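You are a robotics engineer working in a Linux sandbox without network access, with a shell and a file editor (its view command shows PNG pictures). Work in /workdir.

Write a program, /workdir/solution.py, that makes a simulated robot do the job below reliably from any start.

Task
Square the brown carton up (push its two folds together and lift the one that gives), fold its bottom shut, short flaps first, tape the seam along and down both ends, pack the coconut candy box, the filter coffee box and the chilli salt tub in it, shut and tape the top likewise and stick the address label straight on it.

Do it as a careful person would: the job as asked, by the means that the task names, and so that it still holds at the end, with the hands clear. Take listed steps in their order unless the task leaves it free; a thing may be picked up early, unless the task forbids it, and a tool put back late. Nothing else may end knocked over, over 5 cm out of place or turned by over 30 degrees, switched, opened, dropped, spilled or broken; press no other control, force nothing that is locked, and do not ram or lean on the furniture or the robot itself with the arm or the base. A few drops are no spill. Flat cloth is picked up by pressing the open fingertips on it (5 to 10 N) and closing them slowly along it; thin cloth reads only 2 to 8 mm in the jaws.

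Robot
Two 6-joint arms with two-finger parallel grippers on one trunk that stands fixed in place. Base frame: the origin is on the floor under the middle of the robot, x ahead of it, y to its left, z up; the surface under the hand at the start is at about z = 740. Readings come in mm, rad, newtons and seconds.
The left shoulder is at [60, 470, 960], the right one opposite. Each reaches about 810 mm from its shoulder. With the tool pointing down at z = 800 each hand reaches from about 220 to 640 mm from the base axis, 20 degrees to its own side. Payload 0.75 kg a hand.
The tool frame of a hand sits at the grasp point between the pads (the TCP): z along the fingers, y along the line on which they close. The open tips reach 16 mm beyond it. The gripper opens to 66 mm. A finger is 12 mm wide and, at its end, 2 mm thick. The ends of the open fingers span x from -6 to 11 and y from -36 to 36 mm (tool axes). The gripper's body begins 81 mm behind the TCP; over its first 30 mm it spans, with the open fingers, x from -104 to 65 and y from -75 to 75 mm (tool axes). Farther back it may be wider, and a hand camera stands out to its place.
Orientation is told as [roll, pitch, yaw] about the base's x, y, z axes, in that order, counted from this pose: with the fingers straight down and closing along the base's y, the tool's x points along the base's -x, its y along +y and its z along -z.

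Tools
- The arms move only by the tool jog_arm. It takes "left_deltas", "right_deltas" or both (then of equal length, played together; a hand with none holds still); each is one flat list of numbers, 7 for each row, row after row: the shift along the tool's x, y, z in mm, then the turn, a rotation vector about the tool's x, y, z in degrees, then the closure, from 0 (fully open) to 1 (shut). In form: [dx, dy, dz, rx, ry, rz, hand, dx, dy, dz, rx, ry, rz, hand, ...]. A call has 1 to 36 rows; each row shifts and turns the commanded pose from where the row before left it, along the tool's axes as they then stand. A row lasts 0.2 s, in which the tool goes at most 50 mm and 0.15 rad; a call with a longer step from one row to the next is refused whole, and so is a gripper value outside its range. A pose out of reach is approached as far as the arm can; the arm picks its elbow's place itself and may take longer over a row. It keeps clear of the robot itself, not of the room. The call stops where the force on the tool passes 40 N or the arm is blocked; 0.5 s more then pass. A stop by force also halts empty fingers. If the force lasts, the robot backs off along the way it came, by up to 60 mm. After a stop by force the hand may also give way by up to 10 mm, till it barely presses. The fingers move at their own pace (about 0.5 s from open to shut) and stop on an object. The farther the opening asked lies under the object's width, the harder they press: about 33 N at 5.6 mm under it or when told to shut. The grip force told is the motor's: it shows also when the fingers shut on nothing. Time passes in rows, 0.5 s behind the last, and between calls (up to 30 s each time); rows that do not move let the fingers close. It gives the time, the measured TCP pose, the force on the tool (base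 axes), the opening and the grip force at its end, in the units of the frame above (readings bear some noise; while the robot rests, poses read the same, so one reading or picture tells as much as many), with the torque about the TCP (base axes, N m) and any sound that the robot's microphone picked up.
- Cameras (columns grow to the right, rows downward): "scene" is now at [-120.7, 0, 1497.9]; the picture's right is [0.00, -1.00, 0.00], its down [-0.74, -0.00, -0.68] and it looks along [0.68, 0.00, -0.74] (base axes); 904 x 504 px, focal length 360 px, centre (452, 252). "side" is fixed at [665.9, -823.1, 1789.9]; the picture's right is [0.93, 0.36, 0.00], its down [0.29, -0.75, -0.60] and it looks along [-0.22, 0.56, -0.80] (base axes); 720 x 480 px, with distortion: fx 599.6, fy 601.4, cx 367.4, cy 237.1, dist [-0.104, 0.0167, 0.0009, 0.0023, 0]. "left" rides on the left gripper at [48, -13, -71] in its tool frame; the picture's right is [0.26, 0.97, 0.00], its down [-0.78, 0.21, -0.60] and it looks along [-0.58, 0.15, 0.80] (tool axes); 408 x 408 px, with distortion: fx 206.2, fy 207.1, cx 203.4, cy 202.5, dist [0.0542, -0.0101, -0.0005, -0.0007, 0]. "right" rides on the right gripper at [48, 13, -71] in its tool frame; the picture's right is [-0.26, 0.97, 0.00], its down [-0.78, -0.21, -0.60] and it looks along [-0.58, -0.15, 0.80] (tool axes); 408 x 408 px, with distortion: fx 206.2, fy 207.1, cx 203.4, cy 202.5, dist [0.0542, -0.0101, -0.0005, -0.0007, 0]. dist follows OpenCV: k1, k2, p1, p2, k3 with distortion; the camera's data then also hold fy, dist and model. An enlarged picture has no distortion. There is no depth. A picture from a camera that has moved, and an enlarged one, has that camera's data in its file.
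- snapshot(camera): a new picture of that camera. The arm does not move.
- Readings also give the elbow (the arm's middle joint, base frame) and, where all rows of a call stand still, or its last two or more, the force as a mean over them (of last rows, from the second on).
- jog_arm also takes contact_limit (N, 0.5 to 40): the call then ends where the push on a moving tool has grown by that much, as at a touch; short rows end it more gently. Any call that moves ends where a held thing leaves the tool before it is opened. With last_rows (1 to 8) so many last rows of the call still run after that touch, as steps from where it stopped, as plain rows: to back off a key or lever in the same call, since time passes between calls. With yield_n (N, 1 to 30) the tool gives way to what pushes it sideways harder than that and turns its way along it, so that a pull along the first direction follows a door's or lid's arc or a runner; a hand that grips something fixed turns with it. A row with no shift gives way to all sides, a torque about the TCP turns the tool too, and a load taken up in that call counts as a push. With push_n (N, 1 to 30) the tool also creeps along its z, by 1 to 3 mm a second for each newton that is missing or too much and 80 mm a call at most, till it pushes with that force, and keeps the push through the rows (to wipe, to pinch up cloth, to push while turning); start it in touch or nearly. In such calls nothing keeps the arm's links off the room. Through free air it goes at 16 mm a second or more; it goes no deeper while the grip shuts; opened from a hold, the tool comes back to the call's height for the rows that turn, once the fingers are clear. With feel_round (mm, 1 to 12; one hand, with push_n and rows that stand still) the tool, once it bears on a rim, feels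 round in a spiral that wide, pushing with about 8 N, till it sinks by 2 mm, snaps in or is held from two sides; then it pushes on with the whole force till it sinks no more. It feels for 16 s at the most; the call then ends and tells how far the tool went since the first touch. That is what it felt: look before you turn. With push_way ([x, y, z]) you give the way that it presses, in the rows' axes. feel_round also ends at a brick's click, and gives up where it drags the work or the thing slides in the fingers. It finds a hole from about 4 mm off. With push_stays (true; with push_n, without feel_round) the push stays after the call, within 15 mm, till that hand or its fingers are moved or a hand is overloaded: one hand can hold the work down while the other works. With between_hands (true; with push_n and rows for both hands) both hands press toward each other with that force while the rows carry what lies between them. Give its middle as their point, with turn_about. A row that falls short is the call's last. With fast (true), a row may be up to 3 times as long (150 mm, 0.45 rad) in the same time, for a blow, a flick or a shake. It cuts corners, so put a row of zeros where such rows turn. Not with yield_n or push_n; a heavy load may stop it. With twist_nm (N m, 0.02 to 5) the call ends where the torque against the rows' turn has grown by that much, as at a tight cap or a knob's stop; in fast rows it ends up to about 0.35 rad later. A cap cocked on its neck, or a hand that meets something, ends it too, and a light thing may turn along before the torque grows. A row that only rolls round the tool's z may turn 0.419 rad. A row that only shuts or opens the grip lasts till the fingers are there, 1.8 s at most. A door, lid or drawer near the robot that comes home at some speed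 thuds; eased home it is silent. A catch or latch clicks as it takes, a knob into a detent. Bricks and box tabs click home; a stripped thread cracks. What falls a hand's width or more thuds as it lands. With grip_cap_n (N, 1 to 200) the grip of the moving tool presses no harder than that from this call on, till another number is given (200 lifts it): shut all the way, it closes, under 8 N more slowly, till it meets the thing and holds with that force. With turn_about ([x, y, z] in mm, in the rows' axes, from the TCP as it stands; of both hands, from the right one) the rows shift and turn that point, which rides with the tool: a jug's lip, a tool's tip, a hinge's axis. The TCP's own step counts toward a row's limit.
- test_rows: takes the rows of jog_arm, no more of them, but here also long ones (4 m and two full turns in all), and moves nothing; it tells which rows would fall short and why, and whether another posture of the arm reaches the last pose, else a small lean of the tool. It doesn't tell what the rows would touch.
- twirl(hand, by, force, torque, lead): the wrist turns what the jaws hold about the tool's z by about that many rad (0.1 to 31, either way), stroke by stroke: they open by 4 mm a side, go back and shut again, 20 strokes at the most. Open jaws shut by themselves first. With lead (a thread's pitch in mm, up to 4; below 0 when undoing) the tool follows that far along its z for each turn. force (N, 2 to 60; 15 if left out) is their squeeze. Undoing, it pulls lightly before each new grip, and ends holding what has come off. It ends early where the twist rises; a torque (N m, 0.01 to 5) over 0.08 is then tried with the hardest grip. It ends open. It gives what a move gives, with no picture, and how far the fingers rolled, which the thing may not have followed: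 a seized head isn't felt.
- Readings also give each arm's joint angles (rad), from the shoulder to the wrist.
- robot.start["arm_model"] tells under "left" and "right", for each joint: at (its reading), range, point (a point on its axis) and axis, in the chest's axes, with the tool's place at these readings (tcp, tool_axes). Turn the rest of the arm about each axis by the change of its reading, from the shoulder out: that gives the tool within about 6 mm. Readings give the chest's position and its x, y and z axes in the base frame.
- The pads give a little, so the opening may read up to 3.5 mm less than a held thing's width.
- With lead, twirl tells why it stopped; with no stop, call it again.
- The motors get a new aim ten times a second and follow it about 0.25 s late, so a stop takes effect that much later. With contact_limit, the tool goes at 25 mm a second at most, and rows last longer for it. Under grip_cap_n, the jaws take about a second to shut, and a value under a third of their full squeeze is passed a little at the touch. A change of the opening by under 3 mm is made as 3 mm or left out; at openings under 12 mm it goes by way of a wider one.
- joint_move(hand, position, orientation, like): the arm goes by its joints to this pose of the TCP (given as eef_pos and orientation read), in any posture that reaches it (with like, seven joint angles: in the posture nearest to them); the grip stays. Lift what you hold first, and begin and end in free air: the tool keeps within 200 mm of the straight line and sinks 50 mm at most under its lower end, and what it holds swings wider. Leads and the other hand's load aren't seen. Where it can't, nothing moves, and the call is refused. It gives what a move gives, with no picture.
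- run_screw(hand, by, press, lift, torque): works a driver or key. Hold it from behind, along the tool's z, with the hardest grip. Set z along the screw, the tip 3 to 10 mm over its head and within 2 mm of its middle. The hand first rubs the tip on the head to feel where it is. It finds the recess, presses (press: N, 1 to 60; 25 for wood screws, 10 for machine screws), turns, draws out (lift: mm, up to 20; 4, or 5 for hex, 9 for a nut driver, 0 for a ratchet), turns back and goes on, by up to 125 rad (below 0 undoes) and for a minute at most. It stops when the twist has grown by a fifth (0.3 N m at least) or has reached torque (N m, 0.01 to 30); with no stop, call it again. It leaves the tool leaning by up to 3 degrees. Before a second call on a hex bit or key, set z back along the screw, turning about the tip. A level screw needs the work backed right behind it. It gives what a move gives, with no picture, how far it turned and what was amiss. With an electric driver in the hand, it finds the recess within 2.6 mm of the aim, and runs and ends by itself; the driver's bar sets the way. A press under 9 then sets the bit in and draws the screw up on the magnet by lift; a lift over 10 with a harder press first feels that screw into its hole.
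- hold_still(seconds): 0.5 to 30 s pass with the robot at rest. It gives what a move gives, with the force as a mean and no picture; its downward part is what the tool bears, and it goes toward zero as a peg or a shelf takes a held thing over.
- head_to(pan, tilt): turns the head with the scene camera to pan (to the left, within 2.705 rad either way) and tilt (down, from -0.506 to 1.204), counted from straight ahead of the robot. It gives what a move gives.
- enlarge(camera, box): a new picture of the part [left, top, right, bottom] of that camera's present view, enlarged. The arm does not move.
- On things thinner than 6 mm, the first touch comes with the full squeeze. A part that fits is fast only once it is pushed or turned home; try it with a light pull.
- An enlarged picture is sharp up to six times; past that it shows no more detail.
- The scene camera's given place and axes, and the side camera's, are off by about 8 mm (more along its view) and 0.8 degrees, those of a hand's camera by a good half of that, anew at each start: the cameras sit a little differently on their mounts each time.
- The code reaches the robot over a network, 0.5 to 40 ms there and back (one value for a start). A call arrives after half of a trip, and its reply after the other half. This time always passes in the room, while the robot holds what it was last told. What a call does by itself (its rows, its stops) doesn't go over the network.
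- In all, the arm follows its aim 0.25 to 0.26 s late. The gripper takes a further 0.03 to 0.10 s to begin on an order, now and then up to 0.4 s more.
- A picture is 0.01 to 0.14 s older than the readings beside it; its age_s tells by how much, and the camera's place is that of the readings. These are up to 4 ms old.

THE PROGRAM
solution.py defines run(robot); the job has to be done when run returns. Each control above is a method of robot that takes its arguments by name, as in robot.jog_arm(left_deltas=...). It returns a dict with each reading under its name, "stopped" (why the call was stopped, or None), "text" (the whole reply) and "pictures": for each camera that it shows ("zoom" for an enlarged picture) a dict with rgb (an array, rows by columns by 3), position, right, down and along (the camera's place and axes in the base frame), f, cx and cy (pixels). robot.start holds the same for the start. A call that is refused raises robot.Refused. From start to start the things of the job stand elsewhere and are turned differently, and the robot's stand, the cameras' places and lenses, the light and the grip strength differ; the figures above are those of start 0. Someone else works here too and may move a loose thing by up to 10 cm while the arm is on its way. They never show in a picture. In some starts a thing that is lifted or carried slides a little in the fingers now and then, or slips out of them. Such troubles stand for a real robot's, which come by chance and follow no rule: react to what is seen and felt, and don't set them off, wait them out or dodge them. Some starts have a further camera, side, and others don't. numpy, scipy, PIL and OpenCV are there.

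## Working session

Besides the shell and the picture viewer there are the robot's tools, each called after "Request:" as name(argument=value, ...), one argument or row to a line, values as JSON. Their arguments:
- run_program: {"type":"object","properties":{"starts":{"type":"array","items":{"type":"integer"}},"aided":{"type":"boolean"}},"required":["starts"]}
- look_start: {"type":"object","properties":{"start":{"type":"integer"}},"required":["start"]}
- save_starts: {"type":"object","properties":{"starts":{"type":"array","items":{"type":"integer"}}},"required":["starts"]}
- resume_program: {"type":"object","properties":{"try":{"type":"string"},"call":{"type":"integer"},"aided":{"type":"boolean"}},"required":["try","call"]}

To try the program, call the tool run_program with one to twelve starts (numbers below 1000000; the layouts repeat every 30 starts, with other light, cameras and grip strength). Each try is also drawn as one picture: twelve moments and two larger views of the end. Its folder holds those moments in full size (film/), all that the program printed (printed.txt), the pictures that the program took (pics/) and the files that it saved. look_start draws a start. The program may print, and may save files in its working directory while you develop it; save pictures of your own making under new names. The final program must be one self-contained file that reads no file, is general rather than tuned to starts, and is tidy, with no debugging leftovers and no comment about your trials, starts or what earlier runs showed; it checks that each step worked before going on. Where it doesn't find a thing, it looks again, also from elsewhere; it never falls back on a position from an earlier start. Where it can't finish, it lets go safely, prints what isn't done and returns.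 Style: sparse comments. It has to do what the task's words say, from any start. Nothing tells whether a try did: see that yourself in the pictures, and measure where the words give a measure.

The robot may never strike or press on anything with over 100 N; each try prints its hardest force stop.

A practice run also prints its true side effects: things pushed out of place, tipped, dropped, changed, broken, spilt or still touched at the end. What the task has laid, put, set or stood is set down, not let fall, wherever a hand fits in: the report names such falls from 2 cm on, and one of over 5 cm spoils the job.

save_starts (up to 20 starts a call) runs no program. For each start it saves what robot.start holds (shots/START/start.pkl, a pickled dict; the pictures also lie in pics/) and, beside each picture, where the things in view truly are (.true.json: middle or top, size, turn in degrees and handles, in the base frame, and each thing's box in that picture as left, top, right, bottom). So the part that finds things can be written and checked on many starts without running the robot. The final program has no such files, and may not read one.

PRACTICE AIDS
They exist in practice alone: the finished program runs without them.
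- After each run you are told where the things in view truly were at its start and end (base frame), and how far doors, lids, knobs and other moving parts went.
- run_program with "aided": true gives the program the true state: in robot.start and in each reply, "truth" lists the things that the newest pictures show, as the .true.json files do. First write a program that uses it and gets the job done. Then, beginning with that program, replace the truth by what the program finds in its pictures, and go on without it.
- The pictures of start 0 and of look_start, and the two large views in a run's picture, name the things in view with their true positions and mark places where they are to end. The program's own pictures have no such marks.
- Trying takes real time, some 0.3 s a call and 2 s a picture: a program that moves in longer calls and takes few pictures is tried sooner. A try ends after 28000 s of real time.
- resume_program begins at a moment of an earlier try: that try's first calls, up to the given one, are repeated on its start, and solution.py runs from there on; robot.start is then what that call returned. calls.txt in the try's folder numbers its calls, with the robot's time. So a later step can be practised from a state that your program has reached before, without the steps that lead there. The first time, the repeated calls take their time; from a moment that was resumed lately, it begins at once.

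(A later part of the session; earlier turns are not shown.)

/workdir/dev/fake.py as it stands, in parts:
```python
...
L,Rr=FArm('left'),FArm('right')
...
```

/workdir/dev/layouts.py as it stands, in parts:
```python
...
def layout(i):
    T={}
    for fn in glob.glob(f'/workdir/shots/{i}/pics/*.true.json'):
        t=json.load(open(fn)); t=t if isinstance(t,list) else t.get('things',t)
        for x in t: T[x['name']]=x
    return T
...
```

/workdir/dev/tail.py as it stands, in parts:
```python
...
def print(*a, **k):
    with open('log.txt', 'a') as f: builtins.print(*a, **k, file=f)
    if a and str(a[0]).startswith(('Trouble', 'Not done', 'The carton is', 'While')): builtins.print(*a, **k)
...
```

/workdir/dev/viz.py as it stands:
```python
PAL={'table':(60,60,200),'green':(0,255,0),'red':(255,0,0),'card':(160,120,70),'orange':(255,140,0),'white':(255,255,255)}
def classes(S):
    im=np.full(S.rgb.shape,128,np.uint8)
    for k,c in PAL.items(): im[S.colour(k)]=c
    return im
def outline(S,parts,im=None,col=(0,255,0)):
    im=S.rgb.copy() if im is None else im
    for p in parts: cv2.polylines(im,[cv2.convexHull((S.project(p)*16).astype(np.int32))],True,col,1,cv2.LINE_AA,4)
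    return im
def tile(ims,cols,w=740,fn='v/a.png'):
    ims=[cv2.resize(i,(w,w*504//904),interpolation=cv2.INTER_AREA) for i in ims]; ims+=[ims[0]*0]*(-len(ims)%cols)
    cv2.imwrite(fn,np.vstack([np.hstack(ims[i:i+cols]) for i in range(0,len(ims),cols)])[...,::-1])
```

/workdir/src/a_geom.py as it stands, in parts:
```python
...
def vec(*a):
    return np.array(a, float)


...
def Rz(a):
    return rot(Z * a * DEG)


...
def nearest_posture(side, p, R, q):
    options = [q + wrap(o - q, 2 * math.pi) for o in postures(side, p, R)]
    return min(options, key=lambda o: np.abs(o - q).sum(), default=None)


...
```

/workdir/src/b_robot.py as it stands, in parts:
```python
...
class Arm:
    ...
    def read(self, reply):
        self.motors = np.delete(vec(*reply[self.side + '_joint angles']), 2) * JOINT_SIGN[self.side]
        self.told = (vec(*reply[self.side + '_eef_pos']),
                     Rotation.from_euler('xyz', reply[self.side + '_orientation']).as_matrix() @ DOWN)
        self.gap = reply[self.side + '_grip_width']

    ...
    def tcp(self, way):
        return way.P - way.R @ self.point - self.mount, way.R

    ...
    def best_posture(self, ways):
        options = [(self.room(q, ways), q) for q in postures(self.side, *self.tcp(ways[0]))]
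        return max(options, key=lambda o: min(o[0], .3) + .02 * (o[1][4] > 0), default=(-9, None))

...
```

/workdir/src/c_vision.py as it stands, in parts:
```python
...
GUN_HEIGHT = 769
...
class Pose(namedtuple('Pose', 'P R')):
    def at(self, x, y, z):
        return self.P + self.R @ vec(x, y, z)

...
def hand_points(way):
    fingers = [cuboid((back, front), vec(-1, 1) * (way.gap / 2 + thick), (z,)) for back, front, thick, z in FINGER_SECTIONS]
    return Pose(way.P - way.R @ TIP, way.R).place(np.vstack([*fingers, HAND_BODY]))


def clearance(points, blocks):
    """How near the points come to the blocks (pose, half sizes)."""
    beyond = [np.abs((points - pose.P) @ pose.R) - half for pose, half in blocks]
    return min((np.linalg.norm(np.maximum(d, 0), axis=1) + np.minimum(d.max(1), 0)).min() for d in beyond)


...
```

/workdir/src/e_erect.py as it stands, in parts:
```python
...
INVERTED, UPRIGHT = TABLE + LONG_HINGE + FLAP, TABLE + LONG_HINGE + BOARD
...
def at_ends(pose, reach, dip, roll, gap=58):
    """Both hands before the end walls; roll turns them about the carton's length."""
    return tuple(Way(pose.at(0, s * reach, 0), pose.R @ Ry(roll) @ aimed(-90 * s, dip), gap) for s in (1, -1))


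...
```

```bash
cd /workdir && cat src/g_tape.py src/h_pack.py
```

```text
# ---------------------------------------------------------------- the tape gun

IN_LINE = frame(-X, Z)


def gun_in_hand(tilt, slip, across):
    """The gun's pose in the tool's axes."""
    R = Rx(1) @ Ry(tilt) @ IN_LINE
    return Pose(vec(across, 0, 6) + R @ (X * slip - GRIP), R)


def find_held_gun(sight, hand):
    def placed(*parts):
        return lambda *x: [hand.place(gun_in_hand(*x).place(points)) for points in parts]

    layer = placed(GUN_HANDLE, GUN_ROLL), ['card', 'red'], ['table', 'white']
    x, quality = sight.fit([layer], [(tilt, 0, -4) for tilt in range(-45, 31, 15)], (4, 6, 3), doubt=vec(90, 20, 4))
    print('held gun', x.round(1), round(quality, 2), gun_in_hand(*x).at(*ROLLER).round(1), end=' ')  # DEV
    if quality < .85 or sight.share(placed(GUN_ROLL)(*x), 'card') < .15:
        raise Failed('the tape gun is not seen in the hand')
    return x


def see_held_gun(job):
    """Look at the hanging gun edge-on, and make its roller the working point."""
    rig, right = job.rig, job.right
    right.work_with(ZERO)
    hand = Pose(*right.now[:2])
    x = find_held_gun(rig.look(hand.at(0, 0, 100), 320), hand)
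    job.gun = gun_in_hand(*x)
    right.load = job.gun.at(30, 0, 0), Z * 4.5
    print(gun_rel(job))  # DEV
    return x[0]


def showing_gun(job, lean=0):
    P = vec(job.work[0], -490, TABLE + 290)
    return Way(P, Rz(heading(P - job.rig.wide.origin) + 90) @ Ry(-lean) @ DOWN, 0)


def take_gun(job):
    """Lift the gun by its handle; its weight swings it down until it hangs in line with the fingers."""
    rig, right = job.rig, job.right
    gun = search(rig, find_gun, job.gun_home.P)
    right.work_with(ZERO)

    def way(shift, lean=15, gap=58):
        return Way(gun.at(*GRIP + shift), gun.R @ Ry(-lean) @ DOWN, gap)

    def lift():
        return [way(vec(10, 0, 80), 15, 0), way(vec(0, 0, 160), 8, 0), way(vec(-20, 0, 250), 0, 0), showing_gun(job)]

    right.enter([way(Z * 110), way(ZERO)] + lift())
    gun = search(rig, find_gun, gun.P)
    if job.gun_left and norm(gun.P - job.gun_left.P) > 15:
        job.gun_home = gun
    job.gun_left = gun
    right.go(way(Z * 110), way(Z * 40))
    right.go(way(ZERO), step=15)
    right.grip(0, grip_cap_n=200)
    if not 15 < right.gap < 28:
        right.grip(58)
        raise Failed('the handle of the tape gun is not in the fingers')
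    job.gun, job.gun_left = gun_in_hand(0, 0, -4), None
    right.load = Z * 60, Z * 3.5
    right.go(*lift(), step=20)
    lean = -see_held_gun(job) + 17
    for _ in range(3):
        right.go(showing_gun(job, lean), turn=.08, hold=2)
        right.go(showing_gun(job, 10), turn=.08, hold=1)
        if see_held_gun(job) > 9:
            break
        lean += 10
    right.work_with(job.gun.at(*ROLLER))


def put_gun_back(job):
    """Stand the gun on its nose and let it down about that."""
    right, home = job.right, job.gun_home
    tilt = heading(job.gun.R[::-2, 0])
    right.work_with(ZERO)

    def way(pitch, lean, up=0):
        P = home.at(141, -17, -29) + home.R @ Ry(pitch) @ vec(-235, 0, 29)
        return Way(P + Z * up, home.R @ Ry(-lean) @ DOWN, 0)

    right.go(way(70, tilt + 20, 70), way(70, tilt + 20, 20), turn=.1)
    right.load = Z * 60, Z * 3
    right.go(way(68, tilt + 20), way(50, 28), way(30, 20), way(15, 15), way(0, 15, -1), step=14)
    right.load = ZERO, ZERO
    print('laid', lags(job), truth_gun(job).P)  # DEV
    right.grip(50)
    job.gun = None
    right.shift(Z * 130, step=25)
    right.work_with(TIP)
    gun = search(job.rig, find_gun, home.P)
    print('back', gun.P - home.P, gun.yaw - home.yaw)  # DEV
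    if norm(gun.P - home.P) > 35 or abs(wrap(gun.yaw - home.yaw)) > 20:
        raise Failed('the tape gun is not back in its place')
    job.gun_left = gun


# ---------------------------------------------------------------- taping

END = HALF_LENGTH + BOARD
ON_TOP, ON_END, DOWN_END = LID + 12.5, END + 12.5, LID - 66


def rolling(job, y, z, slant, force=ZERO):
    """The roller at that place over the seam, with the gun slanting to the right."""
    box = job.box
    return Way(box.at(0, y, z), box.R @ Rx(slant) @ DOWN @ IN_LINE @ job.gun.R.T, 0, box.R @ force)


def bare_spots(sight, box, spots):
    """Those of the spots (y, z) on the seam's line that look no different from the card beside them."""
    def tint(y, z, xs):
        return sight.tint(box.place(cuboid(xs, (y,), (z,))))

    print([round(norm(tint(*spot, range(-9, 10, 2)) - tint(*spot, [*range(-62, -40, 2), *range(42, 64, 2)])), 2) for spot in spots])  # DEV
    return [spot for spot in spots
            if norm(tint(*spot, range(-9, 10, 2)) - tint(*spot, [*range(-62, -40, 2), *range(42, 64, 2)])) < .12]


def seam_is_bare(job):
    return len(bare_spots(job.rig.look(job.box.at(0, 0, LID), 260), job.box, [(y, LID) for y in range(-45, 20, 10)])) > 3


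def tack(job):
    """A first piece of tape keeps the long flaps down."""
    right, down = job.right, -Z * 14
    right.go(rolling(job, -240, ON_TOP + 10, 30), rolling(job, -130, ON_TOP + 40, 40), rolling(job, 20, ON_TOP + 22, 40), turn=.1)
    right.go(rolling(job, 20, ON_TOP, 40), rolling(job, 20, ON_TOP, 40, down), rolling(job, -50, ON_TOP, 40, down), step=10)
    right.go(rolling(job, -50, ON_TOP + 20, 40), rolling(job, -220, ON_TOP + 50, 40))
    if seam_is_bare(job):
        raise Failed('the tape has not taken')


def holding_aside(box, height=0):
    return Way(box.at(-54, 30, LID + height), box.R @ aimed(-42, 35), 0)


def run_tape(job, press):
    """Up the left end, along the seam and down the right end, where the blade cuts."""
    rig, left, right, box = job.rig, job.left, job.right, job.box
    hold, down = holding_aside(box).pushing(-Z * 20), -Z * (press + 4)
    over = [holding_flaps(box, 30), Way(box.at(-40, 60, LID + 25), box.R @ aimed(-66, 44), 0), holding_aside(box, 25)]
    left.go(holding_flaps(box, 10), *over)
    left.go(holding_aside(box), hold, step=10)
    right.go(*[rolling(job, *s) for s in ((-110, ON_TOP + 45, 38), (ON_END + 22, ON_TOP + 25, 25), (ON_END + 18, LID - 20, 12),
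                                          (ON_END + 12, DOWN_END, 3))], turn=.1)
    path = [rolling(job, *s) for s in (
        (ON_END, DOWN_END, 3), (ON_END, DOWN_END, 3, -Y * press), (ON_END, LID + 4, 8, -Y * press), (ON_END + 5, LID + 8, 12),
        (ON_END, ON_TOP + 12, 20), (END - 6, ON_TOP + 10, 25), (END - 6, ON_TOP, 25, down), (-END - 6, ON_TOP, 30, down),
        (-ON_END - 8, ON_TOP, 32, down / 2), (-ON_END - 18, ON_TOP - 4, 45), (-ON_END - 12, LID - 12, 64), (-ON_END, LID - 12, 64),
        (-ON_END, LID - 12, 64, Y * press), (-ON_END, LID + 1, 64, Y * press), (-ON_END, DOWN_END, 64, Y * press),
        (-ON_END, DOWN_END, 42, Y * 5), (-ON_END - 10, DOWN_END, 42))]
    rig.both(*[(hold.pushing(hold.F - way.F * vec(.7, .7, 0)), way) for way in path], step=10, turn=.08)
    right.go(rolling(job, -ON_END - 120, DOWN_END + 30, 30))
    print(roller(job))  # DEV
    left.go(*over[::-1], holding_flaps(box, 20).moved(Y * 130))


def check_tape(job):
    rig, box = job.rig, job.box
    views = at_ends(Pose(box.at(0, 0, LID + 10), box.R), END + 80, 32, 0, OPEN)
    job.right.enter([views[1]])
    rig.both(views)
    box = see_box(job, SHUT)
    bare = bare_spots(rig.look(box.at(0, 0, LID), 260), box, [(y, LID) for y in range(-104, 105, 13)])
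    for arm in rig.arms:
        bare += bare_spots(arm.look(), box, [(END * arm.outward[1], LID - depth) for depth in (12, 23, 34, 45)])
    return bare


def tape(job):
    hold_flaps(job)
    take_gun(job)
    if seam_is_bare(job):
        tack(job)
    run_tape(job, min(12 + 3 * job.tries, 18))
    put_gun_back(job)
    if check_tape(job):
        raise Failed('the tape does not cover the seam and both ends')


def turn_over(job):
    """Squeeze the end walls at the carton's balance and roll it upright."""
    rig, start = job.rig, see_box(job, SHUT)
    end = vec(*job.work[:2], UPRIGHT)
    first, high, last = INVERTED - 10, INVERTED + 45, UPRIGHT + 10

    def held(u, z, reach=112, dip=0):
        P = start.P + (end - start.P) * u
        return at_ends(Pose(vec(*P[:2], z), Rz(start.yaw * (1 - u))), reach, 14 * u - 7 + dip, 180 - 180 * u)

    carry = [held(0, first + 30)] + [held(u, high) for u in np.linspace(0, 1, 13)[1:-1]] + [held(1, INVERTED)]
    away = held(1, last + 70, 190, 20)
    rig.enter([held(0, high, 190, -10), held(0, first, 140)] + carry + [held(1, last, dip=6), away])
    unmoved(job, SHUT)
    rig.both(held(0, first + 10, 150), held(0, first, 130))
    rig.both(held(0, first), squeezing(held(0, first), 16), step=10, hold=1)
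    print('squeeze', lags(job), truth_box(job))  # DEV
    rig.both(*[squeezing(pair, 16) for pair in carry], step=20, turn=.1)
    print('rolled', lags(job), truth_box(job))  # DEV
    rig.both(squeezing(held(1, last + 12), 16), squeezing(held(1, last - 4, dip=6), 16), step=12, hold=1)
    print('down', lags(job), truth_box(job))  # DEV
    rig.both(held(1, last - 2, dip=6), held(1, last + 2, 125, 6), step=8)
    rig.both(away)
    job.box, job.folded = Pose(end, np.eye(3)), False
    see_box(job, STRAIGHT)


# ---------------------------------------------------------------- packing

BITE, PACKING_DIP, FLOOR = 16, 65, -SHORT_HINGE

# The right end stays empty, for the short flap there is bent far in.
Slot = namedtuple('Slot', 'x y azimuth roll offset')
SLOTS = {CANDY.name: Slot(27, 48, 0, 14, 14), TUB.name: Slot(-49, -10, 180, 0, 0), COFFEE.name: Slot(32, -10, 0, 0, 0)}


def footprint(good, pose):
    return pose.place(cuboid(np.linspace(-.5, .5, 7) * good.length, np.linspace(-.5, .5, 3) * good.width, (0,)))


class Grasp(namedtuple('Grasp', 'good turn dip offset')):
    """How the fingers take a good across its width."""

    def on(self, pose, up=0, gap=OPEN):
        P = pose.at(*Rz(self.turn) @ vec(self.offset, 0, self.good.height / 2 - BITE))
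        return Way(P + Z * up, pose.R @ aimed(self.turn, self.dip), gap)


def grasps(job, good, pose, dips, offset=0):
    """The grasps that have room, the roomiest first."""
    options = [Grasp(good, turn, dip, offset) for dip in dips for turn in range(0, 360, 30 if good.axis == 'z' else 180)]
    rooms = {g: min(clearance(hand_points(g.on(pose, up)), obstacles(job, good)) for up in (0, 30, 60)) for g in options}
    return sorted((g for g in options if rooms[g] > 1), key=lambda g: -min(rooms[g], 8))


def into_carton(job, grasp, pose):
    box, (x, y, azimuth, roll, _) = job.box, SLOTS[grasp.good.name]
    R = box.R @ Rx(roll) @ aimed(azimuth, PACKING_DIP)
    low = FLOOR + grasp.good.height - BITE + 2 + roll / 3
    stops = (x / 2, y / 3, 185), (x * .7, y / 2, 100), (x * .9, y / 2, 30), (x, y, low + 20), (x, y, low)
    lifted = grasp.on(pose, 90, 0)
    beside = box.at(10, 205, 185) if pose.P[1] > box.P[1] + 205 else vec(*pose.P[:2], box.P[2] + 185)
    return [lifted, Way(beside, lifted.towards(Way(ZERO, R), 2)[0].R, 0)] + [Way(box.at(*stop), R, 0) for stop in stops]


def packing_grasp(job, good, pose):
    for grasp in grasps(job, good, pose, (PACKING_DIP,), SLOTS[good.name].offset):
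        if job.right.best_posture([grasp.on(pose, 90), grasp.on(pose)] + into_carton(job, grasp, pose))[0] > .08:
            return grasp


def handover(job, good):
    """A grasp for the left hand and a free place where the right hand can take the good."""
    pose, blocks = job.goods[good], obstacles(job, good)
    options = [g for g in grasps(job, good, pose, (85, 70, 55, 45))
               if job.left.best_posture([g.on(pose, 90), g.on(pose)])[0] > .08]
    places = [(x, y, yaw) for x in range(300, 521, 25) for y in range(-20, 171, 25) for yaw in (0, 30, 60) if x > job.edge + 50]
    for x, y, yaw in sorted(places, key=lambda p: math.hypot(p[0] - job.work[0], p[1] - 50) + abs(p[2] - 30)):
        there = Pose(vec(x, y, pose.P[2]), Rz(yaw))
        if not options or clearance(footprint(good, there), blocks) < 22 or not packing_grasp(job, good, there):
            continue
        for grasp in options:
            for turn in (0, -60) if good.axis == 'z' else (0, 180):
                place = Pose(there.P, there.R @ Rz(turn - grasp.turn))
                ways = [grasp.on(pose, 90), grasp.on(pose), grasp.on(pose, 90), grasp.on(place, 90), grasp.on(place)]
                if clearance(hand_points(ways[-1]), blocks) > 5 and job.left.best_posture(ways)[0] > .08:
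                    return grasp, place


def pick(job, arm, grasp, onward):
    """Take the good, if a last look from close by still finds it in its place."""
    good, pose = grasp.good, job.goods[grasp.good]
    arm.enter([grasp.on(pose, 90), grasp.on(pose)] + onward)
    arm.go(grasp.on(pose, 42), step=20)
    seen, quality = fit_good(arm.look(), good, [(*pose.P[:2], pose.yaw)], TABLE, ['table'])
    print('close', arm.side, good.colour, grasp[1:], (seen.P - pose.P).round(1)[:2], round(wrap(seen.yaw - pose.yaw), 1), round(quality, 2), truth_good(job, good, pose))  # DEV
    if quality < .7 or norm(seen.P - pose.P) > 16 or abs(wrap(seen.yaw - pose.yaw)) > 12:
        raise Failed(f'the {good.name} has been moved')
    arm.go(grasp.on(pose, 26), grasp.on(pose, 8), step=8)
    if arm.now.P[2] - arm.goal.P[2] < 5:
        arm.go(grasp.on(pose), step=8)
        arm.grip(0, grip_cap_n=10)
    print('gripped', lags(job), truth_good(job, good, pose))  # DEV
    if min(abs(arm.gap + 1.5 - size) for size in (good.width, good.height)) > 4:
        arm.grip(OPEN)
        raise Failed(f'the {good.name} is not in the fingers')


def carry(job, arm, good, ways):
    """Carry the good along the waypoints and let go of it at the last."""
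    arm.load = TIP, Z * 1.2
    try:
        arm.go(*ways[:-2], step=22)
        arm.go(*ways[-2:], step=12)
    finally:
        print('carried', lags(job), truth_good(job, good, job.box), truth_box(job)[:45])  # DEV
        arm.load = ZERO, ZERO
        arm.grip(min(OPEN, max(arm.gap, good.width) + 12))


def drag(job, good):
    """Slide a good that is hemmed in to where it has more room, under the fingertips."""
    left, pose, blocks = job.left, job.goods[good], obstacles(job, good)

    def worth(shift):
        rooms = [clearance(footprint(good, pose) + shift * u, blocks) for u in (.25, .5, .75, 1)]
        end = pose.P + shift
        free = min(rooms) > 0 and end[0] > job.edge + 50
        return free, min(rooms[-1], 70) - norm(end[:2] - (job.work[0], 170)) / 5

    shift = max((Rz(a) @ X * length for a in range(0, 360, 20) for length in (45, 90)), key=worth)
    top = Way(pose.at(0, 0, good.height / 2), aimed(heading(pose.P - SHOULDER['left']), 62), 16)
    path = [top.moved(Z * 15), top.pushing(-Z * 5), top.moved(shift).pushing(unit(shift) * 2 - Z * 5), top.moved(shift + Z * 20)]
    left.enter([top.moved(Z * 90)] + path)
    left.go(*path, step=10)


def look_inside(job):
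    """Which goods lie in the carton, and where, as the right hand's camera sees it from above."""
    right, box = job.right, job.box
    view = Way(box.at(0, -55, 160), box.R @ frame(vec(0, sin(-25), -cos(25)), Y), OPEN)
    if right.parked or right.room(right.plan, [view]) < .05:
        right.enter([view.moved(Z * 30), view])
    right.go(view)
    sight = right.look()
    Image.fromarray(sight.rgb).save(f'in{job.rig.n}.png')  # DEV
    inside = sight.draw([box.place(cuboid((-80, 80), (-110, 110), (FLOOR, LID)))]) > 0
    job.packed = {}
    for good in GOODS:
        for _, outline in sight.blobs(sight.colour('orange' if good.axis else good.colour) & inside, box.P[2] + FLOOR + good.height, 700)[:1]:
            job.packed[good.name] = (outline - box.P) @ box.R
            print('inside', good.colour, job.packed[good.name].min(0)[:2].round(), job.packed[good.name].max(0)[:2].round(), truth_good(job, good, box))  # DEV


def pack_next(job):
    """Pack the first good that can be got at, or bring it nearer to that."""
    left, right = job.left, job.right
    for good, pose in job.goods.items():
        if grasp := packing_grasp(job, good, pose):
            ways = into_carton(job, grasp, pose)
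            pick(job, right, grasp, ways)
            carry(job, right, good, ways)
            right.go(*[way.opened(right.goal.gap) for way in ways[-2:1:-1]], step=20)
            return look_inside(job)
        if plan := handover(job, good):
            grasp, place = plan
            ways = [grasp.on(pose, 90, 0), grasp.on(place, 90, 0), grasp.on(place, 15, 0), grasp.on(place, -1, 0)]
            pick(job, left, grasp, ways)
            job.goods[good] = place
            carry(job, left, good, ways)
            return left.shift(Z * 90, step=20)
    drag(job, next(iter(job.goods)))


def pack(job):
    if job.tries:
        see_box(job, STRAIGHT)
        look_inside(job)
    for _ in range(12):
        job.rig.withdraw()
        if len(job.packed) == len(GOODS):
            return
        see_box(job, STRAIGHT)
        see_label(job)
        see_goods(job)
        pack_next(job)
    raise Failed('the goods did not get into the carton')
```

```bash
cd /workdir && cat src/i_label.py src/z_run.py dev/tail.py dev/fake.py dev/lg.sh; cat /tmp/t2.py
```

```text
# ---------------------------------------------------------------- the label

def pinching(label, x, z, dip, gap=0):
    """The fingers above and below the near end of a label at that pose."""
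    return Way(label.at(x, 0, z), label.R @ aimed(0, dip) @ Rz(90), gap)


def label_place(box):
    return Pose(box.at(-39, 0, LID), box.R @ Rz(-90))


def laying(place):
    """The drooping end touches first, and stays where it is while the rest comes down."""
    return [pinching(place, *s) for s in ((-100, 110, 8), (-36, 58, 8), (-36, 32, 8), (-39, 12, 28))]


def take_label(job):
    left, label = job.left, see_label(job)
    path = [pinching(label, *s) for s in ((-95, 90, 30, 26), (-80, -3, 24, 26), (-42, -3, 24, 26), (-45, 35, 24), (-60, 110, 15))]
    left.enter(path + laying(label_place(job.box)))
    left.go(path[1], step=20)
    share = job.rig.look(label.P, 240).share([label.place(LABEL)], 'white')
    print('label share', round(share, 2))  # DEV
    if share < .45:
        raise Failed('the label has been moved')
    left.go(path[2], step=10)
    left.grip(0, grip_cap_n=200)
    print('pinch', lags(job), truth_label(job, label))  # DEV
    left.go(path[3], step=10)
    left.go(path[4], *laying(label_place(job.box))[:2], step=20, hold=3)


def find_held_label(sight, way):
    """The pose that the label in the fingers would have if it lay level."""
    level = Pose(way.P, Rz(heading(way.R[:, 2])))

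    def pose(along, aside, yaw):
        return Pose(level.at(0, aside, 0), level.R @ Rz(yaw)).at(42 + along, 0, 0), level.R @ Rz(yaw)

    def shape(along, aside, yaw, droop):
        P, R = pose(along, aside, yaw)
        start, parts = P - R @ vec(57, 0, -2), []
        for dip in (8, 8 + droop * .7, 8 + droop):
            parts.append(Pose(start, R @ Ry(dip)).place(cuboid((0, 38), (-38, 38), (0,))))
            start = start + R @ Ry(dip) @ X * 38
        return parts

    x, quality = sight.fit([(shape, ['white'], ['card', 'table'])], [(0, 0, yaw, 30) for yaw in (-20, 0, 20)], (4, 4, 4, 8))
    print('held label', x.round(1), round(quality, 2))  # DEV
    if quality < .8:
        raise Failed('the label is not seen in the fingers')
    return x


def stick_label(job):
    rig, left, right = job.rig, job.left, job.right
    rig.withdraw()
    box = see_box(job, SHUT)
    take_label(job)
    place = label_place(see_box(job, SHUT))
    along, aside, yaw, _ = find_held_label(rig.look(place.at(0, 0, 40), 220), left.now)
    print(truth_label(job, place))  # DEV
    shot(job, 'b', job.box.at(0, 0, 70), 280, False)  # DEV
    path = laying(place)

    def pressing(x, z=0, force=0, gap=36):
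        return Way(place.at(x, 0, z), place.R @ aimed(180, 65), gap, -Z * force)

    def dab(x):
        right.go(pressing(x, 20), pressing(x), pressing(x, 0, 12), step=12, hold=3)
        print('dab', lags(job), truth_label(job, place))  # DEV
        right.go(pressing(x), pressing(x, 20), step=12)

    right.enter([pressing(110, 90), pressing(38, 25), pressing(-45)])
    left.go(*path[1:], step=8, turn=.06)
    print('laid', lags(job), truth_label(job, place))  # DEV
    left.go(*path[-2:0:-1], step=8, turn=.06); print('relift', lags(job), truth_label(job, place)); left.go(*path[1:], step=8, turn=.06)  # DEV
    dab(38)
    dab(4)
    left.go(path[-1].moved(Z * 3).opened(12), hold=3)
    left.go(pinching(place, -80, 24, 28, 12), pinching(place, -150, 80, 28, 12), step=12)
    dab(-38)
    hold = holding_flaps(box).moved(box.R @ Y * 14)
    left.go(hold.moved(vec(0, 40, 70)), hold.moved(Z * 15), hold, hold.pushing(-Z * 20), step=20)
    for gap in (16, 56):
        right.go(pressing(-48, 15, 0, gap), pressing(-48, 0, 0, gap), pressing(-48, 0, 6, gap), pressing(48, 0, 6, gap),
                 pressing(48, 0, 0, gap), pressing(48, 20, 0, gap), step=12)
        print('wiped', lags(job), truth_label(job, place), truth_box(job)[:34])  # DEV
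    rig.withdraw()
    check_label(job)


def check_label(job):
    place = label_place(see_box(job, SHUT))
    label = search(job.rig, lambda sight: find_label(sight, place.P[2], lambda p: norm(p - place.P[:2]) < 60), place.P)
    print('label at', ((label.P - place.P) @ job.box.R).round(1), round(wrap(label.yaw - place.yaw, 180), 1), truth_label(job, place))  # DEV
    shot(job, 'end', job.box.at(0, 0, 30), 300)  # DEV
    if abs(wrap(label.yaw - place.yaw, 180)) > 8:
        raise Failed('the label is not straight')


# ---------------------------------------------------------------- the job

STEPS = [('finding the things', survey, 2), ('squaring the carton up', square_up, 5), ('standing it bottom up', stand, 3),
         ('folding the bottom shut', shut, 4), ('taping the bottom', tape, 6), ('turning the carton upright', turn_over, 3),
         ('packing the goods', pack, 8), ('folding the top shut', shut, 4), ('taping the top', tape, 6),
         ('sticking the label on', stick_label, 2)]


def let_go(job):
    """Put the tape gun down if it is in the hand, and park both arms."""
    for _ in range(3):
        try:
            if job.gun and job.right.gap > 10:
                job.right.shift(vec(0, -60, 60))
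                put_gun_back(job)
            job.gun = None
            return job.rig.withdraw()
        except Failed as failure:
            print('While letting go:', failure)


def attempt(job, name, step, tries):
    for job.tries in range(tries):
        try:
            step(job)
            return True
        except Failed as failure:
            print(f'Trouble {name}: {failure}.')
            trouble(job, failure)  # DEV
            let_go(job)
    return False


def run(robot):
    job = Job(Rig(robot))
    begin(job)  # DEV
    for done, step in enumerate(STEPS):
        if done < job.done: continue  # DEV
        if done >= LAST: return  # DEV
        if not attempt(job, *step):
            print('Not done:', ', '.join(name for name, _, _ in STEPS[done:]) + '.')
            return
        job.done = done + 1; mark(job, step[1].__name__)  # DEV
    print('The carton is packed, taped and labelled.')


# ================================================================ DEV
import pickle, glob, time, traceback
from PIL import Image
np.set_printoptions(linewidth=200, formatter={'float': lambda v: f'{v:.4g}' if abs(v) > .005 else '0'})
TRUTH = {}
LAST = 99
_call = Rig.call
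def _counted(self, tool, **k):
    self.n = getattr(self, 'n', 0) + 1
    r = _call(self, tool, **k)
    self.t = r.get('time', getattr(self, 't', 0))
    for t in r.get('truth') or []: TRUTH[t['name'].replace('brown carton ', '')] = t
    if r.get('stopped'): print('STOP', self.n, r['stopped'][:130])
    if 'as far as the arm can' in r.get('text', ''): print('SHORT', self.n, r['text'].split('as far as the arm can')[1][:100])
    for l in r.get('text', '').split('\n'):
        if 'heard' in l.lower(): self.heard = getattr(self, 'heard', []) + [l[7:40]]
    for h in SHOULDER:
        if h + '_wrist_force' in r: getattr(self, h).F = vec(*r[h + '_wrist_force'])
    return r
Rig.call = _counted
def truth(job):
    if 'truth' in job.rig.robot.start: job.rig.call('snapshot', camera='scene')
    return TRUTH
def truth_lying(job):
    T = truth(job)
    if 'brown carton' not in T: return ''
    c = T['brown carton']; return f"| true {c['centre']} {c['yaw'] + 90} tilt {c['tilt']} wall {T['left wall']['now']}"
def truth_box(job):
    T = truth(job)
    if not {'brown carton', 'left wall', 'right wall'} <= set(T): return ''
    c = T['brown carton']; P = (vec(*T['left wall']['centre']) + vec(*T['right wall']['centre'])) / 2
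    f = lambda e: [round(T.get(f'{n} {e} flap', {'now': -99})['now']) for n in ('back', 'left', 'front', 'right')]
    return f"| true {P.round()} {wrap(c['yaw'] + 90, 180)} tilt {c['tilt']} wall {T['left wall']['now']} bot {f('bottom')} top {f('top')}"
def lags(job):
    h = getattr(job.rig, 'heard', []); job.rig.heard = []
    return ' '.join(f"{a.side[0]} {(a.now.P - a.goal.P).round()} F{a.F.round()} w{a.gap:.0f}" for a in job.rig.arms) + (f' {h}' if h else '')
def compare(job):
    T = truth(job); out = []
    for n, p in [(g.name, p) for g, p in job.goods.items()] + [('red tape gun', job.gun_home), ('address label', job.label)]:
        if n in T: out.append(f"{n.split()[1]} {(p.P - T[n]['centre'])[:2].round(1)} {wrap(heading(p.R[:, 0]) - T[n]['yaw'], 90):.1f}")
    print('errors', *out, 'work', job.work)
def shot(job, name, P=None, size=420, side=True):
    P = job.work + Z * 100 if P is None else P
    Image.fromarray(job.rig.look(P, size).rgb).save(name + 'c.png')
    c = SIDE.get('c')
    if c and side:
        s = Sight(dict(c, rgb=None), np.zeros(6)); u = s.project(P); h = vec(1.5, 1) * size * s.scale(P) / 2
        box = np.r_[np.maximum(u - h, 0), np.minimum(u + h, (720, 480))]
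        Image.fromarray(job.rig.call('enlarge', camera='side', box=[int(v) for v in box])['pictures']['zoom']['rgb']).save(name + 'i.png')
SIDE = {}
def plain(v):
    if isinstance(v, Pose): return ('@pose', v.P, v.R)
    if isinstance(v, Way): return ('@way', *v)
    if isinstance(v, Good): return ('@good', *v)
    if isinstance(v, Sight): return ('@sight', dict(v.picture, rgb=v.rgb[..., :0]))
    if isinstance(v, dict): return {plain(k): plain(x) for k, x in v.items()}
    return v
def unplain(v):
    if isinstance(v, tuple) and v and isinstance(v[0], str):
        if v[0] == '@pose': return Pose(*v[1:])
        if v[0] == '@way': return Way(*v[1:])
        if v[0] == '@good': return Good(*v[1:])
        if v[0] == '@sight': return Sight(v[1], np.zeros(6))
    if isinstance(v, dict): return {unplain(k): unplain(x) for k, x in v.items()}
    return v
def objs(job): return job, job.rig, job.left, job.right
def mark(job, name):
    job.rig.wait(.5)
    st = [plain({k: v for k, v in o.__dict__.items() if k not in ('rig', 'robot', 'left', 'right', 'arms')}) for o in objs(job)]
    with open('state2.pkl', 'ab') as f: pickle.dump((job.rig.t, np.r_[job.left.motors, job.right.motors], st, TRUTH, SIDE), f)
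    print('MARK', name, job.rig.n, 't', round(job.rig.t))
def restore(job):
    t = job.rig.robot.start['time']; key = np.r_[job.left.motors, job.right.motors]
    for fn in sorted(glob.glob('../*/state2.pkl'), reverse=True):
        with open(fn, 'rb') as f:
            while True:
                try: t1, k1, st, T, S = pickle.load(f)
                except EOFError: break
                if abs(t1 - t) < 3 + t * .02 and np.abs(k1 - key).max() < .012:
                    for o, d in zip(objs(job), st): o.__dict__.update(unplain(d))
                    TRUTH.update(T); SIDE.update(S); job.rig.wide.correct(job.rig.camera_error); return
    raise SystemExit('NOT RESTORED')
def begin(job):
    robot = job.rig.robot; job.done = 0
    if robot.start['time'] > 0: restore(job)
    elif 'side' in robot.start['pictures']: SIDE['c'] = dict(robot.start['pictures']['side'], rgb=None)
def trouble(job, e):
    print('  FAILED call', job.rig.n, 't', round(job.rig.t), lags(job), truth_box(job), [f'{l.name}:{l.lineno}' for l in traceback.extract_tb(e.__traceback__)[2:5]]); shot(job, f'fail{job.rig.n}')
import builtins
def print(*a, **k):
    with open('log.txt', 'a') as f: builtins.print(*a, **k, file=f)
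    if a and str(a[0]).startswith(('Trouble', 'Not done', 'The carton is', 'While')): builtins.print(*a, **k)
IN_LINE_ = frame(-X, Z)
def truth_gun(job):
    T = truth(job)
    if 'red tape gun' not in T: return None
    g = T['red tape gun']; C = vec(*g['centre']); H = vec(*g['handles'][0]); R1 = job.right.now.R @ IN_LINE_ if C[2] > 800 else Rz(g['yaw'])
    def res(w):
        R = rot(w) @ R1; hx = math.hypot(R[0, 0], R[1, 0])
        return np.r_[(R @ vec(-93.2, -17, 0) - (H - C)) / .5, (math.acos(np.clip(R[2, 2], -1, 1)) / DEG - g['tilt']) / .4, hx * wrap(heading(R[:, 0]) - g['yaw']) / .4, w / .3]
    return Pose(C, rot(least_squares(res, np.ones(3) * .01).x) @ R1)
def gun_rel(job):
    G = truth_gun(job)
    if G is None: return ''
    w = job.right.now; p = w.P - w.R @ job.right.point
    return f'| true roller in tool {(w.R.T @ (G.at(140, -50, 0) - p)).round(1)} turn {(rotvec(w.R.T @ G.R @ IN_LINE_.T) / DEG).round(1)}'
def roller(job):
    G = truth_gun(job); T = TRUTH
    if G is None: return lags(job)
    c = T['brown carton']; R = Rz(wrap(c['yaw'] + 90, 180)); P = (vec(*T['left wall']['centre']) + vec(*T['right wall']['centre'])) / 2
    h = getattr(job.rig, 'heard', []); job.rig.heard = []; M = R.T @ G.R
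    return f"{(R.T @ (G.at(140, -50, 0) - P)).round()} psi {math.atan2(M[1, 0], -M[2, 0]) / DEG:.0f} tilt {M[0, 0] / DEG:.0f} F{job.right.F.round()} box {(P - job.box.P).round()} {h or ''}"
def truth_good(job, good, pose):
    T = truth(job)
    if good.name not in T: return ''
    g = T[good.name]
    return f"| good {(pose.R.T @ (vec(*g['centre']) - pose.P)).round()} yaw {wrap(g['yaw'] - pose.yaw, 180):.0f} tilt {g.get('tilt')}"
def truth_label(job, pose):
    g = truth(job).get('address label')
    return g and f"| label {(pose.R.T @ (vec(*g['centre']) - pose.P)).round()} yaw {wrap(g['yaw'] + 90 - pose.yaw, 180):.0f} tilt {g.get('tilt')}"
import sys; sys.path.insert(0,'/workdir')
from solution import *
import solution as S
from builtins import print
class FArm(Arm):
    def __init__(s, side):
        s.side=side; s.zero=np.zeros(6); s.mount=ZERO; s.point=TIP; s.goal=Way(gap=OPEN)
L,Rr=FArm('left'),FArm('right')
def rep(arm,ways,tag=''):
    out=[]
    for q in postures(arm.side,*arm.tcp(ways[0])):
        qs=[q]
        last=arm.way_at(q)
        for w in ways:
            w=w.after(last)
            for u in last.towards(w,arm.rows_to(last,w,20,.07)):
                n=nearest_posture(arm.side,*arm.tcp(u),qs[-1])
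                if n is None: qs=None; break
                qs.append(n)
            if qs is None: break
            last=w
        if qs is None: out.append('unreach'); continue
        qs=np.array(qs); out.append(f'room {arm.room(q,ways):.2f} lo {qs.min(0).round(1)} hi {qs.max(0).round(1)}')
    print(tag,*out,sep=' | ')
#!/bin/bash
# lg.sh RUN [grep pattern] : print logs of a run
for d in /workdir/runs/$1_start*; do echo "=== ${d##*/}"; grep -E "${2:-.}" $d/log.txt | sed -e 's/np.float32//g' | cut -c1-${3:-230}; done
exec(open('dev/fake.py').read())
for x in (335,375,420,460,500):
  o=[]
  for y in (-130,-180,-235,-280,-330):
    start=vec(x,y,863); end=vec(min(x,410)+40,-235,INVERTED)
    held=lambda u,reach=112,up=0: at_ends(Pose(start+(end-start)*u+Z*up,np.eye(3)),reach,5,90*u-90)
    ps=[held(0,175,120),held(0,140)]+[held(0,up=60)]+[held(u,up=90) for u in np.linspace(0,1,7)[1:]]+[held(1,170,40)]
    o.append(tuple(round(float(a.best_posture(w)[0]),2) for a,w in zip((L,Rr),zip(*ps))))
  print(x,o)
```

```bash
cd /workdir && cat > /tmp/t3.py <<'E'
exec(open('dev/fake.py').read())
for x in (375,420):
  for y in (-215,-235,-260):
    start=vec(x,y,863); end=vec(min(x,410)+30,-235,INVERTED)
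    held=lambda u,reach=112,up=0: at_ends(Pose(start+(end-start)*u+Z*up,np.eye(3)),reach,5,90*u-90)
    ps=[held(0,175,120),held(0,140),held(0)]+[held(0,up=60)]+[held(u,up=90) for u in np.linspace(0,1,7)[1:]]+[held(1),held(1,170,40)]
    ws=[p[1] for p in ps]
    r,q=Rr.best_posture(ws)
    print(x,y,round(r,2))
    out=[]
    for w in ws:
        q=nearest_posture('right',*Rr.tcp(w),q); out.append(q[3:].round(2).tolist())
    print('  ',out)
E
python3 /tmp/t3.py; dev/lg.sh 071 'lying|over|squeeze|rolled|down|box' 200 | head -50
```

```text
375 -215 0.06
   [[-1.85, -1.77, -0.98], [-1.8, -1.63, -1.33], [-1.72, -1.6, -1.35], [-1.71, -1.63, -1.19], [-1.72, -1.63, -0.8], [-1.74, -1.63, -0.5], [-1.77, -1.63, -0.21], [-1.79, -1.63, 0.08], [-1.81, -1.65, 0.37], [-1.83, -1.66, 0.66], [-1.84, -1.6, 0.43], [-1.96, -1.72, 0.54]]
375 -235 0.03
   [[-1.9, -1.8, -0.97], [-1.86, -1.65, -1.32], [-1.78, -1.62, -1.34], [-1.77, -1.65, -1.18], [-1.77, -1.66, -0.79], [-1.78, -1.65, -0.5], [-1.79, -1.64, -0.21], [-1.8, -1.64, 0.08], [-1.82, -1.65, 0.37], [-1.83, -1.66, 0.66], [-1.84, -1.6, 0.43], [-1.96, -1.72, 0.54]]
375 -260 -0.02
   [[-1.95, -1.85, -0.97], [-1.93, -1.68, -1.29], [-1.85, -1.65, -1.32], [-1.84, -1.69, -1.17], [-1.82, -1.69, -0.79], [-1.82, -1.68, -0.5], [-1.82, -1.66, -0.21], [-1.82, -1.66, 0.09], [-1.83, -1.66, 0.37], [-1.83, -1.66, 0.66], [-1.84, -1.6, 0.43], [-1.96, -1.72, 0.54]]
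420 -215 0.08
   [[-1.8, -1.76, -0.9], [-1.76, -1.64, -1.21], [-1.69, -1.61, -1.23], [-1.68, -1.63, -1.08], [-1.69, -1.63, -0.71], [-1.71, -1.62, -0.42], [-1.74, -1.62, -0.13], [-1.76, -1.63, 0.16], [-1.79, -1.65, 0.44], [-1.8, -1.67, 0.73], [-1.82, -1.61, 0.52], [-1.92, -1.73, 0.62]]
420 -235 0.04
   [[-1.83, -1.79, -0.89], [-1.81, -1.66, -1.2], [-1.74, -1.63, -1.22], [-1.73, -1.66, -1.08], [-1.73, -1.65, -0.71], [-1.74, -1.64, -0.42], [-1.76, -1.64, -0.13], [-1.78, -1.64, 0.16], [-1.79, -1.65, 0.45], [-1.8, -1.67, 0.73], [-1.82, -1.61, 0.52], [-1.92, -1.73, 0.62]]
420 -260 -0.0
   [[-1.88, -1.84, -0.88], [-1.86, -1.7, -1.18], [-1.8, -1.66, -1.2], [-1.79, -1.69, -1.06], [-1.77, -1.69, -0.7], [-1.78, -1.67, -0.41], [-1.79, -1.66, -0.13], [-1.79, -1.66, 0.16], [-1.8, -1.66, 0.45], [-1.8, -1.67, 0.73], [-1.82, -1.61, 0.52], [-1.92, -1.73, 0.62]]
=== 071_start0
q0.99 lying [373.6 -84.8 4.5 12.8 -1.1] | true [372.0, -76.0, 742.0] 4.0 tilt 0 wall 13.8
q0.98 lying [370.1 -83.8 2.5 20 0] | true [368.0, -76.0, 742.0] 3.0 tilt 0 wall 22.1
q0.98 lying [369.6 -83.8 2.5 20.4 0] | true [368.0, -76.0, 742.0] 3.0 tilt 0 wall 22.1
over l [-2 0 1] F[4 -3 -4] w0 r [-1 6 2] F[-5 -5 1] w38 | true [376.0, -75.0, 742.0] 1.0 tilt 0 wall 37.1
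q0.98 lying [377 -81 0.5 35.6 0] | true [376.0, -75.0, 742.0] 1.0 tilt 0 wall 37.1
q0.97 lying [377 -82 0.5 35.4 0] | true [376.0, -75.0, 742.0] 1.0 tilt 0 wall 37.1
q0.97 lying [377 -82.5 0.5 35.4 0] | true [376.0, -75.0, 742.0] 1.0 tilt 0 wall 37.1
over l [-1 1 -4] F[5 -3 -4] w0 r [1 6 -1] F[-5 -3 1] w38 | true [371.0, -83.0, 742.0] 2.0 tilt 0 wall 39.3
q0.97 lying [371 -92 1 39 0] | true [371.0, -83.0, 742.0] 2.0 tilt 0 wall 39.3
q0.97 lying [372 -91 1 38.2 0] | true [371.0, -83.0, 742.0] 2.0 tilt 0 wall 39.3
q0.97 lying [372 -92 1 38.2 0] | true [371.0, -83.0, 742.0] 2.0 tilt 0 wall 39.3
q0.96 lying [378 -54 0.5 42 0] | true [377.0, -45.0, 742.0] 2.0 tilt 0 wall 41.9
q0.96 lying [378 -54.5 0.5 42 0] | true [377.0, -45.0, 742.0] 2.0 tilt 0 wall 41.9
over l [0 2 -1] F[3 -3 -3] w0 r [5 5 7] F[-4 -7 14] w41 | true [385.0, -213.0, 742.0] 1.0 tilt 0 wall 135.0
q0.97 lying [391 -332 8 94.5 0] | true [380.0, -340.0, 775.0] 2.0 tilt 18 wall 95.8
q0.97 lying [391 -334 9 94.9 0] | true [381.0, -344.0, 776.0] 2.0 tilt 18 wall 96.8
q0.98 lying [361.5 -382.5 12 82.9 0] | true [323.0, -383.0, 833.0] 15.0 tilt 45 wall 79.1
q0.98 lying [364.5 -379.5 5.5 85.1 0] | true [321.0, -383.0, 832.0] 13.0 tilt 46 wall 78.7
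=== 071_start11
q0.99 lying [399.8 -128.5 0.2 2 0] | true [402.0, -125.0, 742.0] 1.0 tilt 0 wall 2.0
q0.99 lying [399.8 -128.5 0.2 2 0] | true [402.0, -125.0, 742.0] 1.0 tilt 0 wall 2.0
q0.99 lying [400.2 -128.8 0.2 2 0] | true [402.0, -125.0, 742.0] 1.0 tilt 0 wall 2.0
q0.99 lying [399.8 -128.5 0.2 2 0] | true [402.0, -125.0, 742.0] 1.0 tilt 0 wall 2.0
=== 071_start114
q1.00 lying [370.7 -107.8 1.2 2 0] | true [366.0, -110.0, 742.0] 1.0 tilt 0 wall 2.0
q1.00 lying [370.6 -107.9 1.5 1.6 0] | true [366.0, -110.0, 742.0] 1.0 tilt 0 wall 2.0
q0.99 lying [370.4 -107.9 1.2 2 0] | true [366.0, -110.0, 742.0] 1.0 tilt 0 wall 2.0
q1.00 lying [370.9 -107 1.5 14.8 -1.5] | true [366.0, -108.0, 742.0] 1.0 tilt 0 wall 12.5
q0.99 lying [371.4 -107 2 23.4 0] | true [368.0, -109.0, 742.0] 2.0 tilt 0 wall 22.2
q0.99 lying [371.4 -107 2 23.4 0] | true [368.0, -109.0, 742.0] 2.0 tilt 0 wall 22.2
over l [-2 1 -1] F[5 -4 -3] w0 r [-1 8 3] F[-2 -2 3] w39 | true [372.0, -209.0, 742.0] 1.0 tilt 0 wall 134.8
q0.99 lying [376 -209.5 1 91.5 0] | true [372.0, -210.0, 742.0] 1.0 tilt 0 wall 91.0
q0.99 lying [376 -209.5 0.8 91.5 0] | true [372.0, -210.0, 742.0] 1.0 tilt 0 wall 91.0
q0.99 lying [375.5 -209.5 0.8 91.5 0] | true [372.0, -210.0, 742.0] 1.0 tilt 0 wall 91.0
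squeeze l [4 2 -1] F[-7 27 6] w58 r [2 -3 -2] F[3 -19 0] w58 | true [374 -208 824] 1.0 tilt 0 wall 90.0 bot [0, 0, 0, 0] top [0, 0, 0, 0]
rolled l [5 3 -6] F[-9 26 2] w58 r [0 -1 -1] F[-7 -14 2] w58 | true [366 -236 960] -2.0 tilt 90 wall 92.8 bot [0, 0, 0, 0] top [0, 0, 0, 0]
down l [8 3 3] F[-8 28 7] w58 r [0 -1 6] F[-5 -15 12] w58 | true [368 -236 872] -3.0 tilt 90 wall 93.6 bot [0, 0, 0, 0] top [0, 0, 0, 0]
box [372.5 -235.5 -2.2 92.2] 0.99 | true [368 -236 871] -3.0 tilt 90 wall 93.4 bot [0, 0, 0, 0] top [1, 0, 0, 0]
=== 071_start127
q1.00 lying [352.8 -114.4 -4.8 1.2 0] | true [347.0, -118.0, 742.0] -5.0 tilt 0 wall 2.0
q1.00 lying [352.8 -114.4 -4.8 1.2 0] | true [347.0, -118.0, 742.0] -5.0 tilt 0 wall 2.0
q1.00 lying [352.8 -114.4 -4.8 1.2 0] | true [347.0, -118.0, 742.0] -5.0 tilt 0 wall 2.0
q1.00 lying [352.8 -114.4 -4.8 1.2 0] | true [347.0, -118.0, 742.0] -5.0 tilt 0 wall 2.0
=== 071_start17
q1.00 lying [383.1 -136.3 0.2 13.1 -0.9] | true [379.0, -136.0, 742.0] 0.0 tilt 0 wall 12.2
q0.99 lying [382.1 -136.8 0.2 23 0] | true [380.0, -138.0, 742.0] 0.0 tilt 0 wall 22.2
q0.99 lying [382.1 -136.8 0.2 23 0] | true [380.0, -138.0, 742.0] 0.0 tilt 0 wall 22.2
over l [-2 2 -2] F[6 -4 -4] w0 r [1 8 3] F[-5 -2 3] w40 | true [374.0, -207.0, 742.0] 0.0 tilt 0 wall 135.0
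q1.00 lying [376.5 -208.5 0 91.5 0] | true [372.0, -209.0, 742.0] 0.0 tilt 0 wall 91.4
```

```bash
cd /workdir && cat dev/layouts.py dev/load.py dev/sub.py
```

```text
import json,glob
def layout(i):
    T={}
    for fn in glob.glob(f'/workdir/shots/{i}/pics/*.true.json'):
        t=json.load(open(fn)); t=t if isinstance(t,list) else t.get('things',t)
        for x in t: T[x['name']]=x
    return T
if __name__=='__main__':
    for i in range(30):
        T=layout(i)
        print(i,*[f"{n.split()[1][:4]} {T[n]['centre'][0]:.0f},{T[n]['centre'][1]:.0f},{T[n]['yaw']:.0f}" if n in T else '-' for n in ('red tape gun','coconut candy box','filter coffee box','chilli salt tub','address label')],sep=' | ')
import json,glob,sys,pickle
exec(''.join(open(f).read() for f in sorted(glob.glob('src/[a-y]_*.py')))+open('dev/viz.py').read())
np.set_printoptions(precision=2,suppress=True,linewidth=200)
def load(fn,err=np.zeros(6),table=None):
    c=json.load(open(fn[:-4]+'.json')); c['rgb']=cv2.imread(fn)[...,::-1].copy(); return Sight(c,err,find_table_colour(c['rgb']) if table is None else table)
def states(run):
    out=[]
    with open(f'runs/{run}/state2.pkl','rb') as f:
        while True:
            try: out.append(pickle.load(f))
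            except EOFError: return out
def sub(fn,a,b):
    s=open(fn).read(); assert s.count(a)==1,(fn,s.count(a),a); open(fn,'w').write(s.replace(a,b))
def between(fn,a,b,new):
    s=open(fn).read(); i=s.index(a); j=s.index(b,i+1) if b else len(s); open(fn,'w').write(s[:i]+new+s[j:])
```

```bash
cd /workdir && cat > /tmp/t4.py <<'E'
exec(open('dev/fake.py').read())
sys.path.insert(0,'dev')
from layouts import layout
for i in range(30):
    T=layout(i); g=T['red tape gun']; gun=Pose(vec(*g['centre'][:2],GUN_HEIGHT),Rz(g['yaw']))
    blocks=[(Pose(gun.at(0,-25,0),gun.R),vec(155,22,18))]+[(Pose(gun.at(35,9,0),Rz(a)),vec(54,22,26)) for a in (0,45,90,135)]
    o=[]
    for z in (123,128):
      for y in (-225,-205):
        c=[]
        for x in (375,420):
            start=vec(x,y,740+z)
            for reach in (112,130,145):
                w=at_ends(Pose(start,np.eye(3)),reach,5,-90)[1]
                c.append(clearance(hand_points(w),blocks))
        o.append(round(min(c)))
    print(i,g['centre'][:2],g['yaw'],o)
E
python3 /tmp/t4.py
```

```text
Traceback (most recent call last):
  File "/tmp/t4.py", line 5, in <module>
    T=layout(i); g=T['red tape gun']; gun=Pose(vec(*g['centre'][:2],GUN_HEIGHT),Rz(g['yaw']))
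                   ~^^^^^^^^^^^^^^^^
KeyError: 'red tape gun'
```

```bash
cd /workdir && sed -i "s/    T=layout(i); g=T\['red tape gun'\]/    T=layout(i)\n    if 'red tape gun' not in T: continue\n    g=T['red tape gun']/" /tmp/t4.py && python3 /tmp/t4.py
```

```text
17 [533.0, -502.0] 28.0 [41, 41, 46, 46]
```

```bash
cd /workdir && ls shots | tr '\n' ' '; ls shots/3 shots/3/pics shots/103 shots/103/pics 2>&1 | head -40; python3 dev/layouts.py | head -5
```

```text
0 1 10 100 101 102 103 104 105 106 107 108 109 11 110 111 112 113 114 115 116 117 118 119 12 120 121 122 123 124 125 126 127 128 129 13 130 131 132 133 134 135 136 137 138 139 14 15 16 17 18 19 2 20 21 22 23 24 25 26 27 28 29 3 4 5 6 7 8 9 shots/103:
pics
start.pkl

shots/103/pics:
000_left.json
000_left.png
000_left.true.json
000_right.json
000_right.png
000_right.true.json
000_scene.json
000_scene.png
000_scene.true.json
000_side.json
000_side.png
000_side.true.json

shots/3:
pics
start.pkl

shots/3/pics:
000_left.json
000_left.png
000_left.true.json
000_right.json
000_right.png
000_right.true.json
000_scene.json
000_scene.png
000_scene.true.json
000_side.json
000_side.png
000_side.true.json
0 | - | cand 323,93,1 | coff 441,300,-16 | salt 332,209,-111 | labe 472,144,-115
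1 | - | cand 414,44,-22 | coff 310,145,0 | salt 352,266,110 | labe 505,160,-90
2 | - | cand 336,39,159 | coff 336,148,-160 | salt 367,297,79 | labe 566,101,-111
3 | - | cand 481,100,166 | coff 428,319,-73 | salt 354,140,-51 | labe 552,235,-103
4 | - | cand 481,194,91 | coff 352,166,-31 | salt 423,313,-132 | labe 592,202,-71
```

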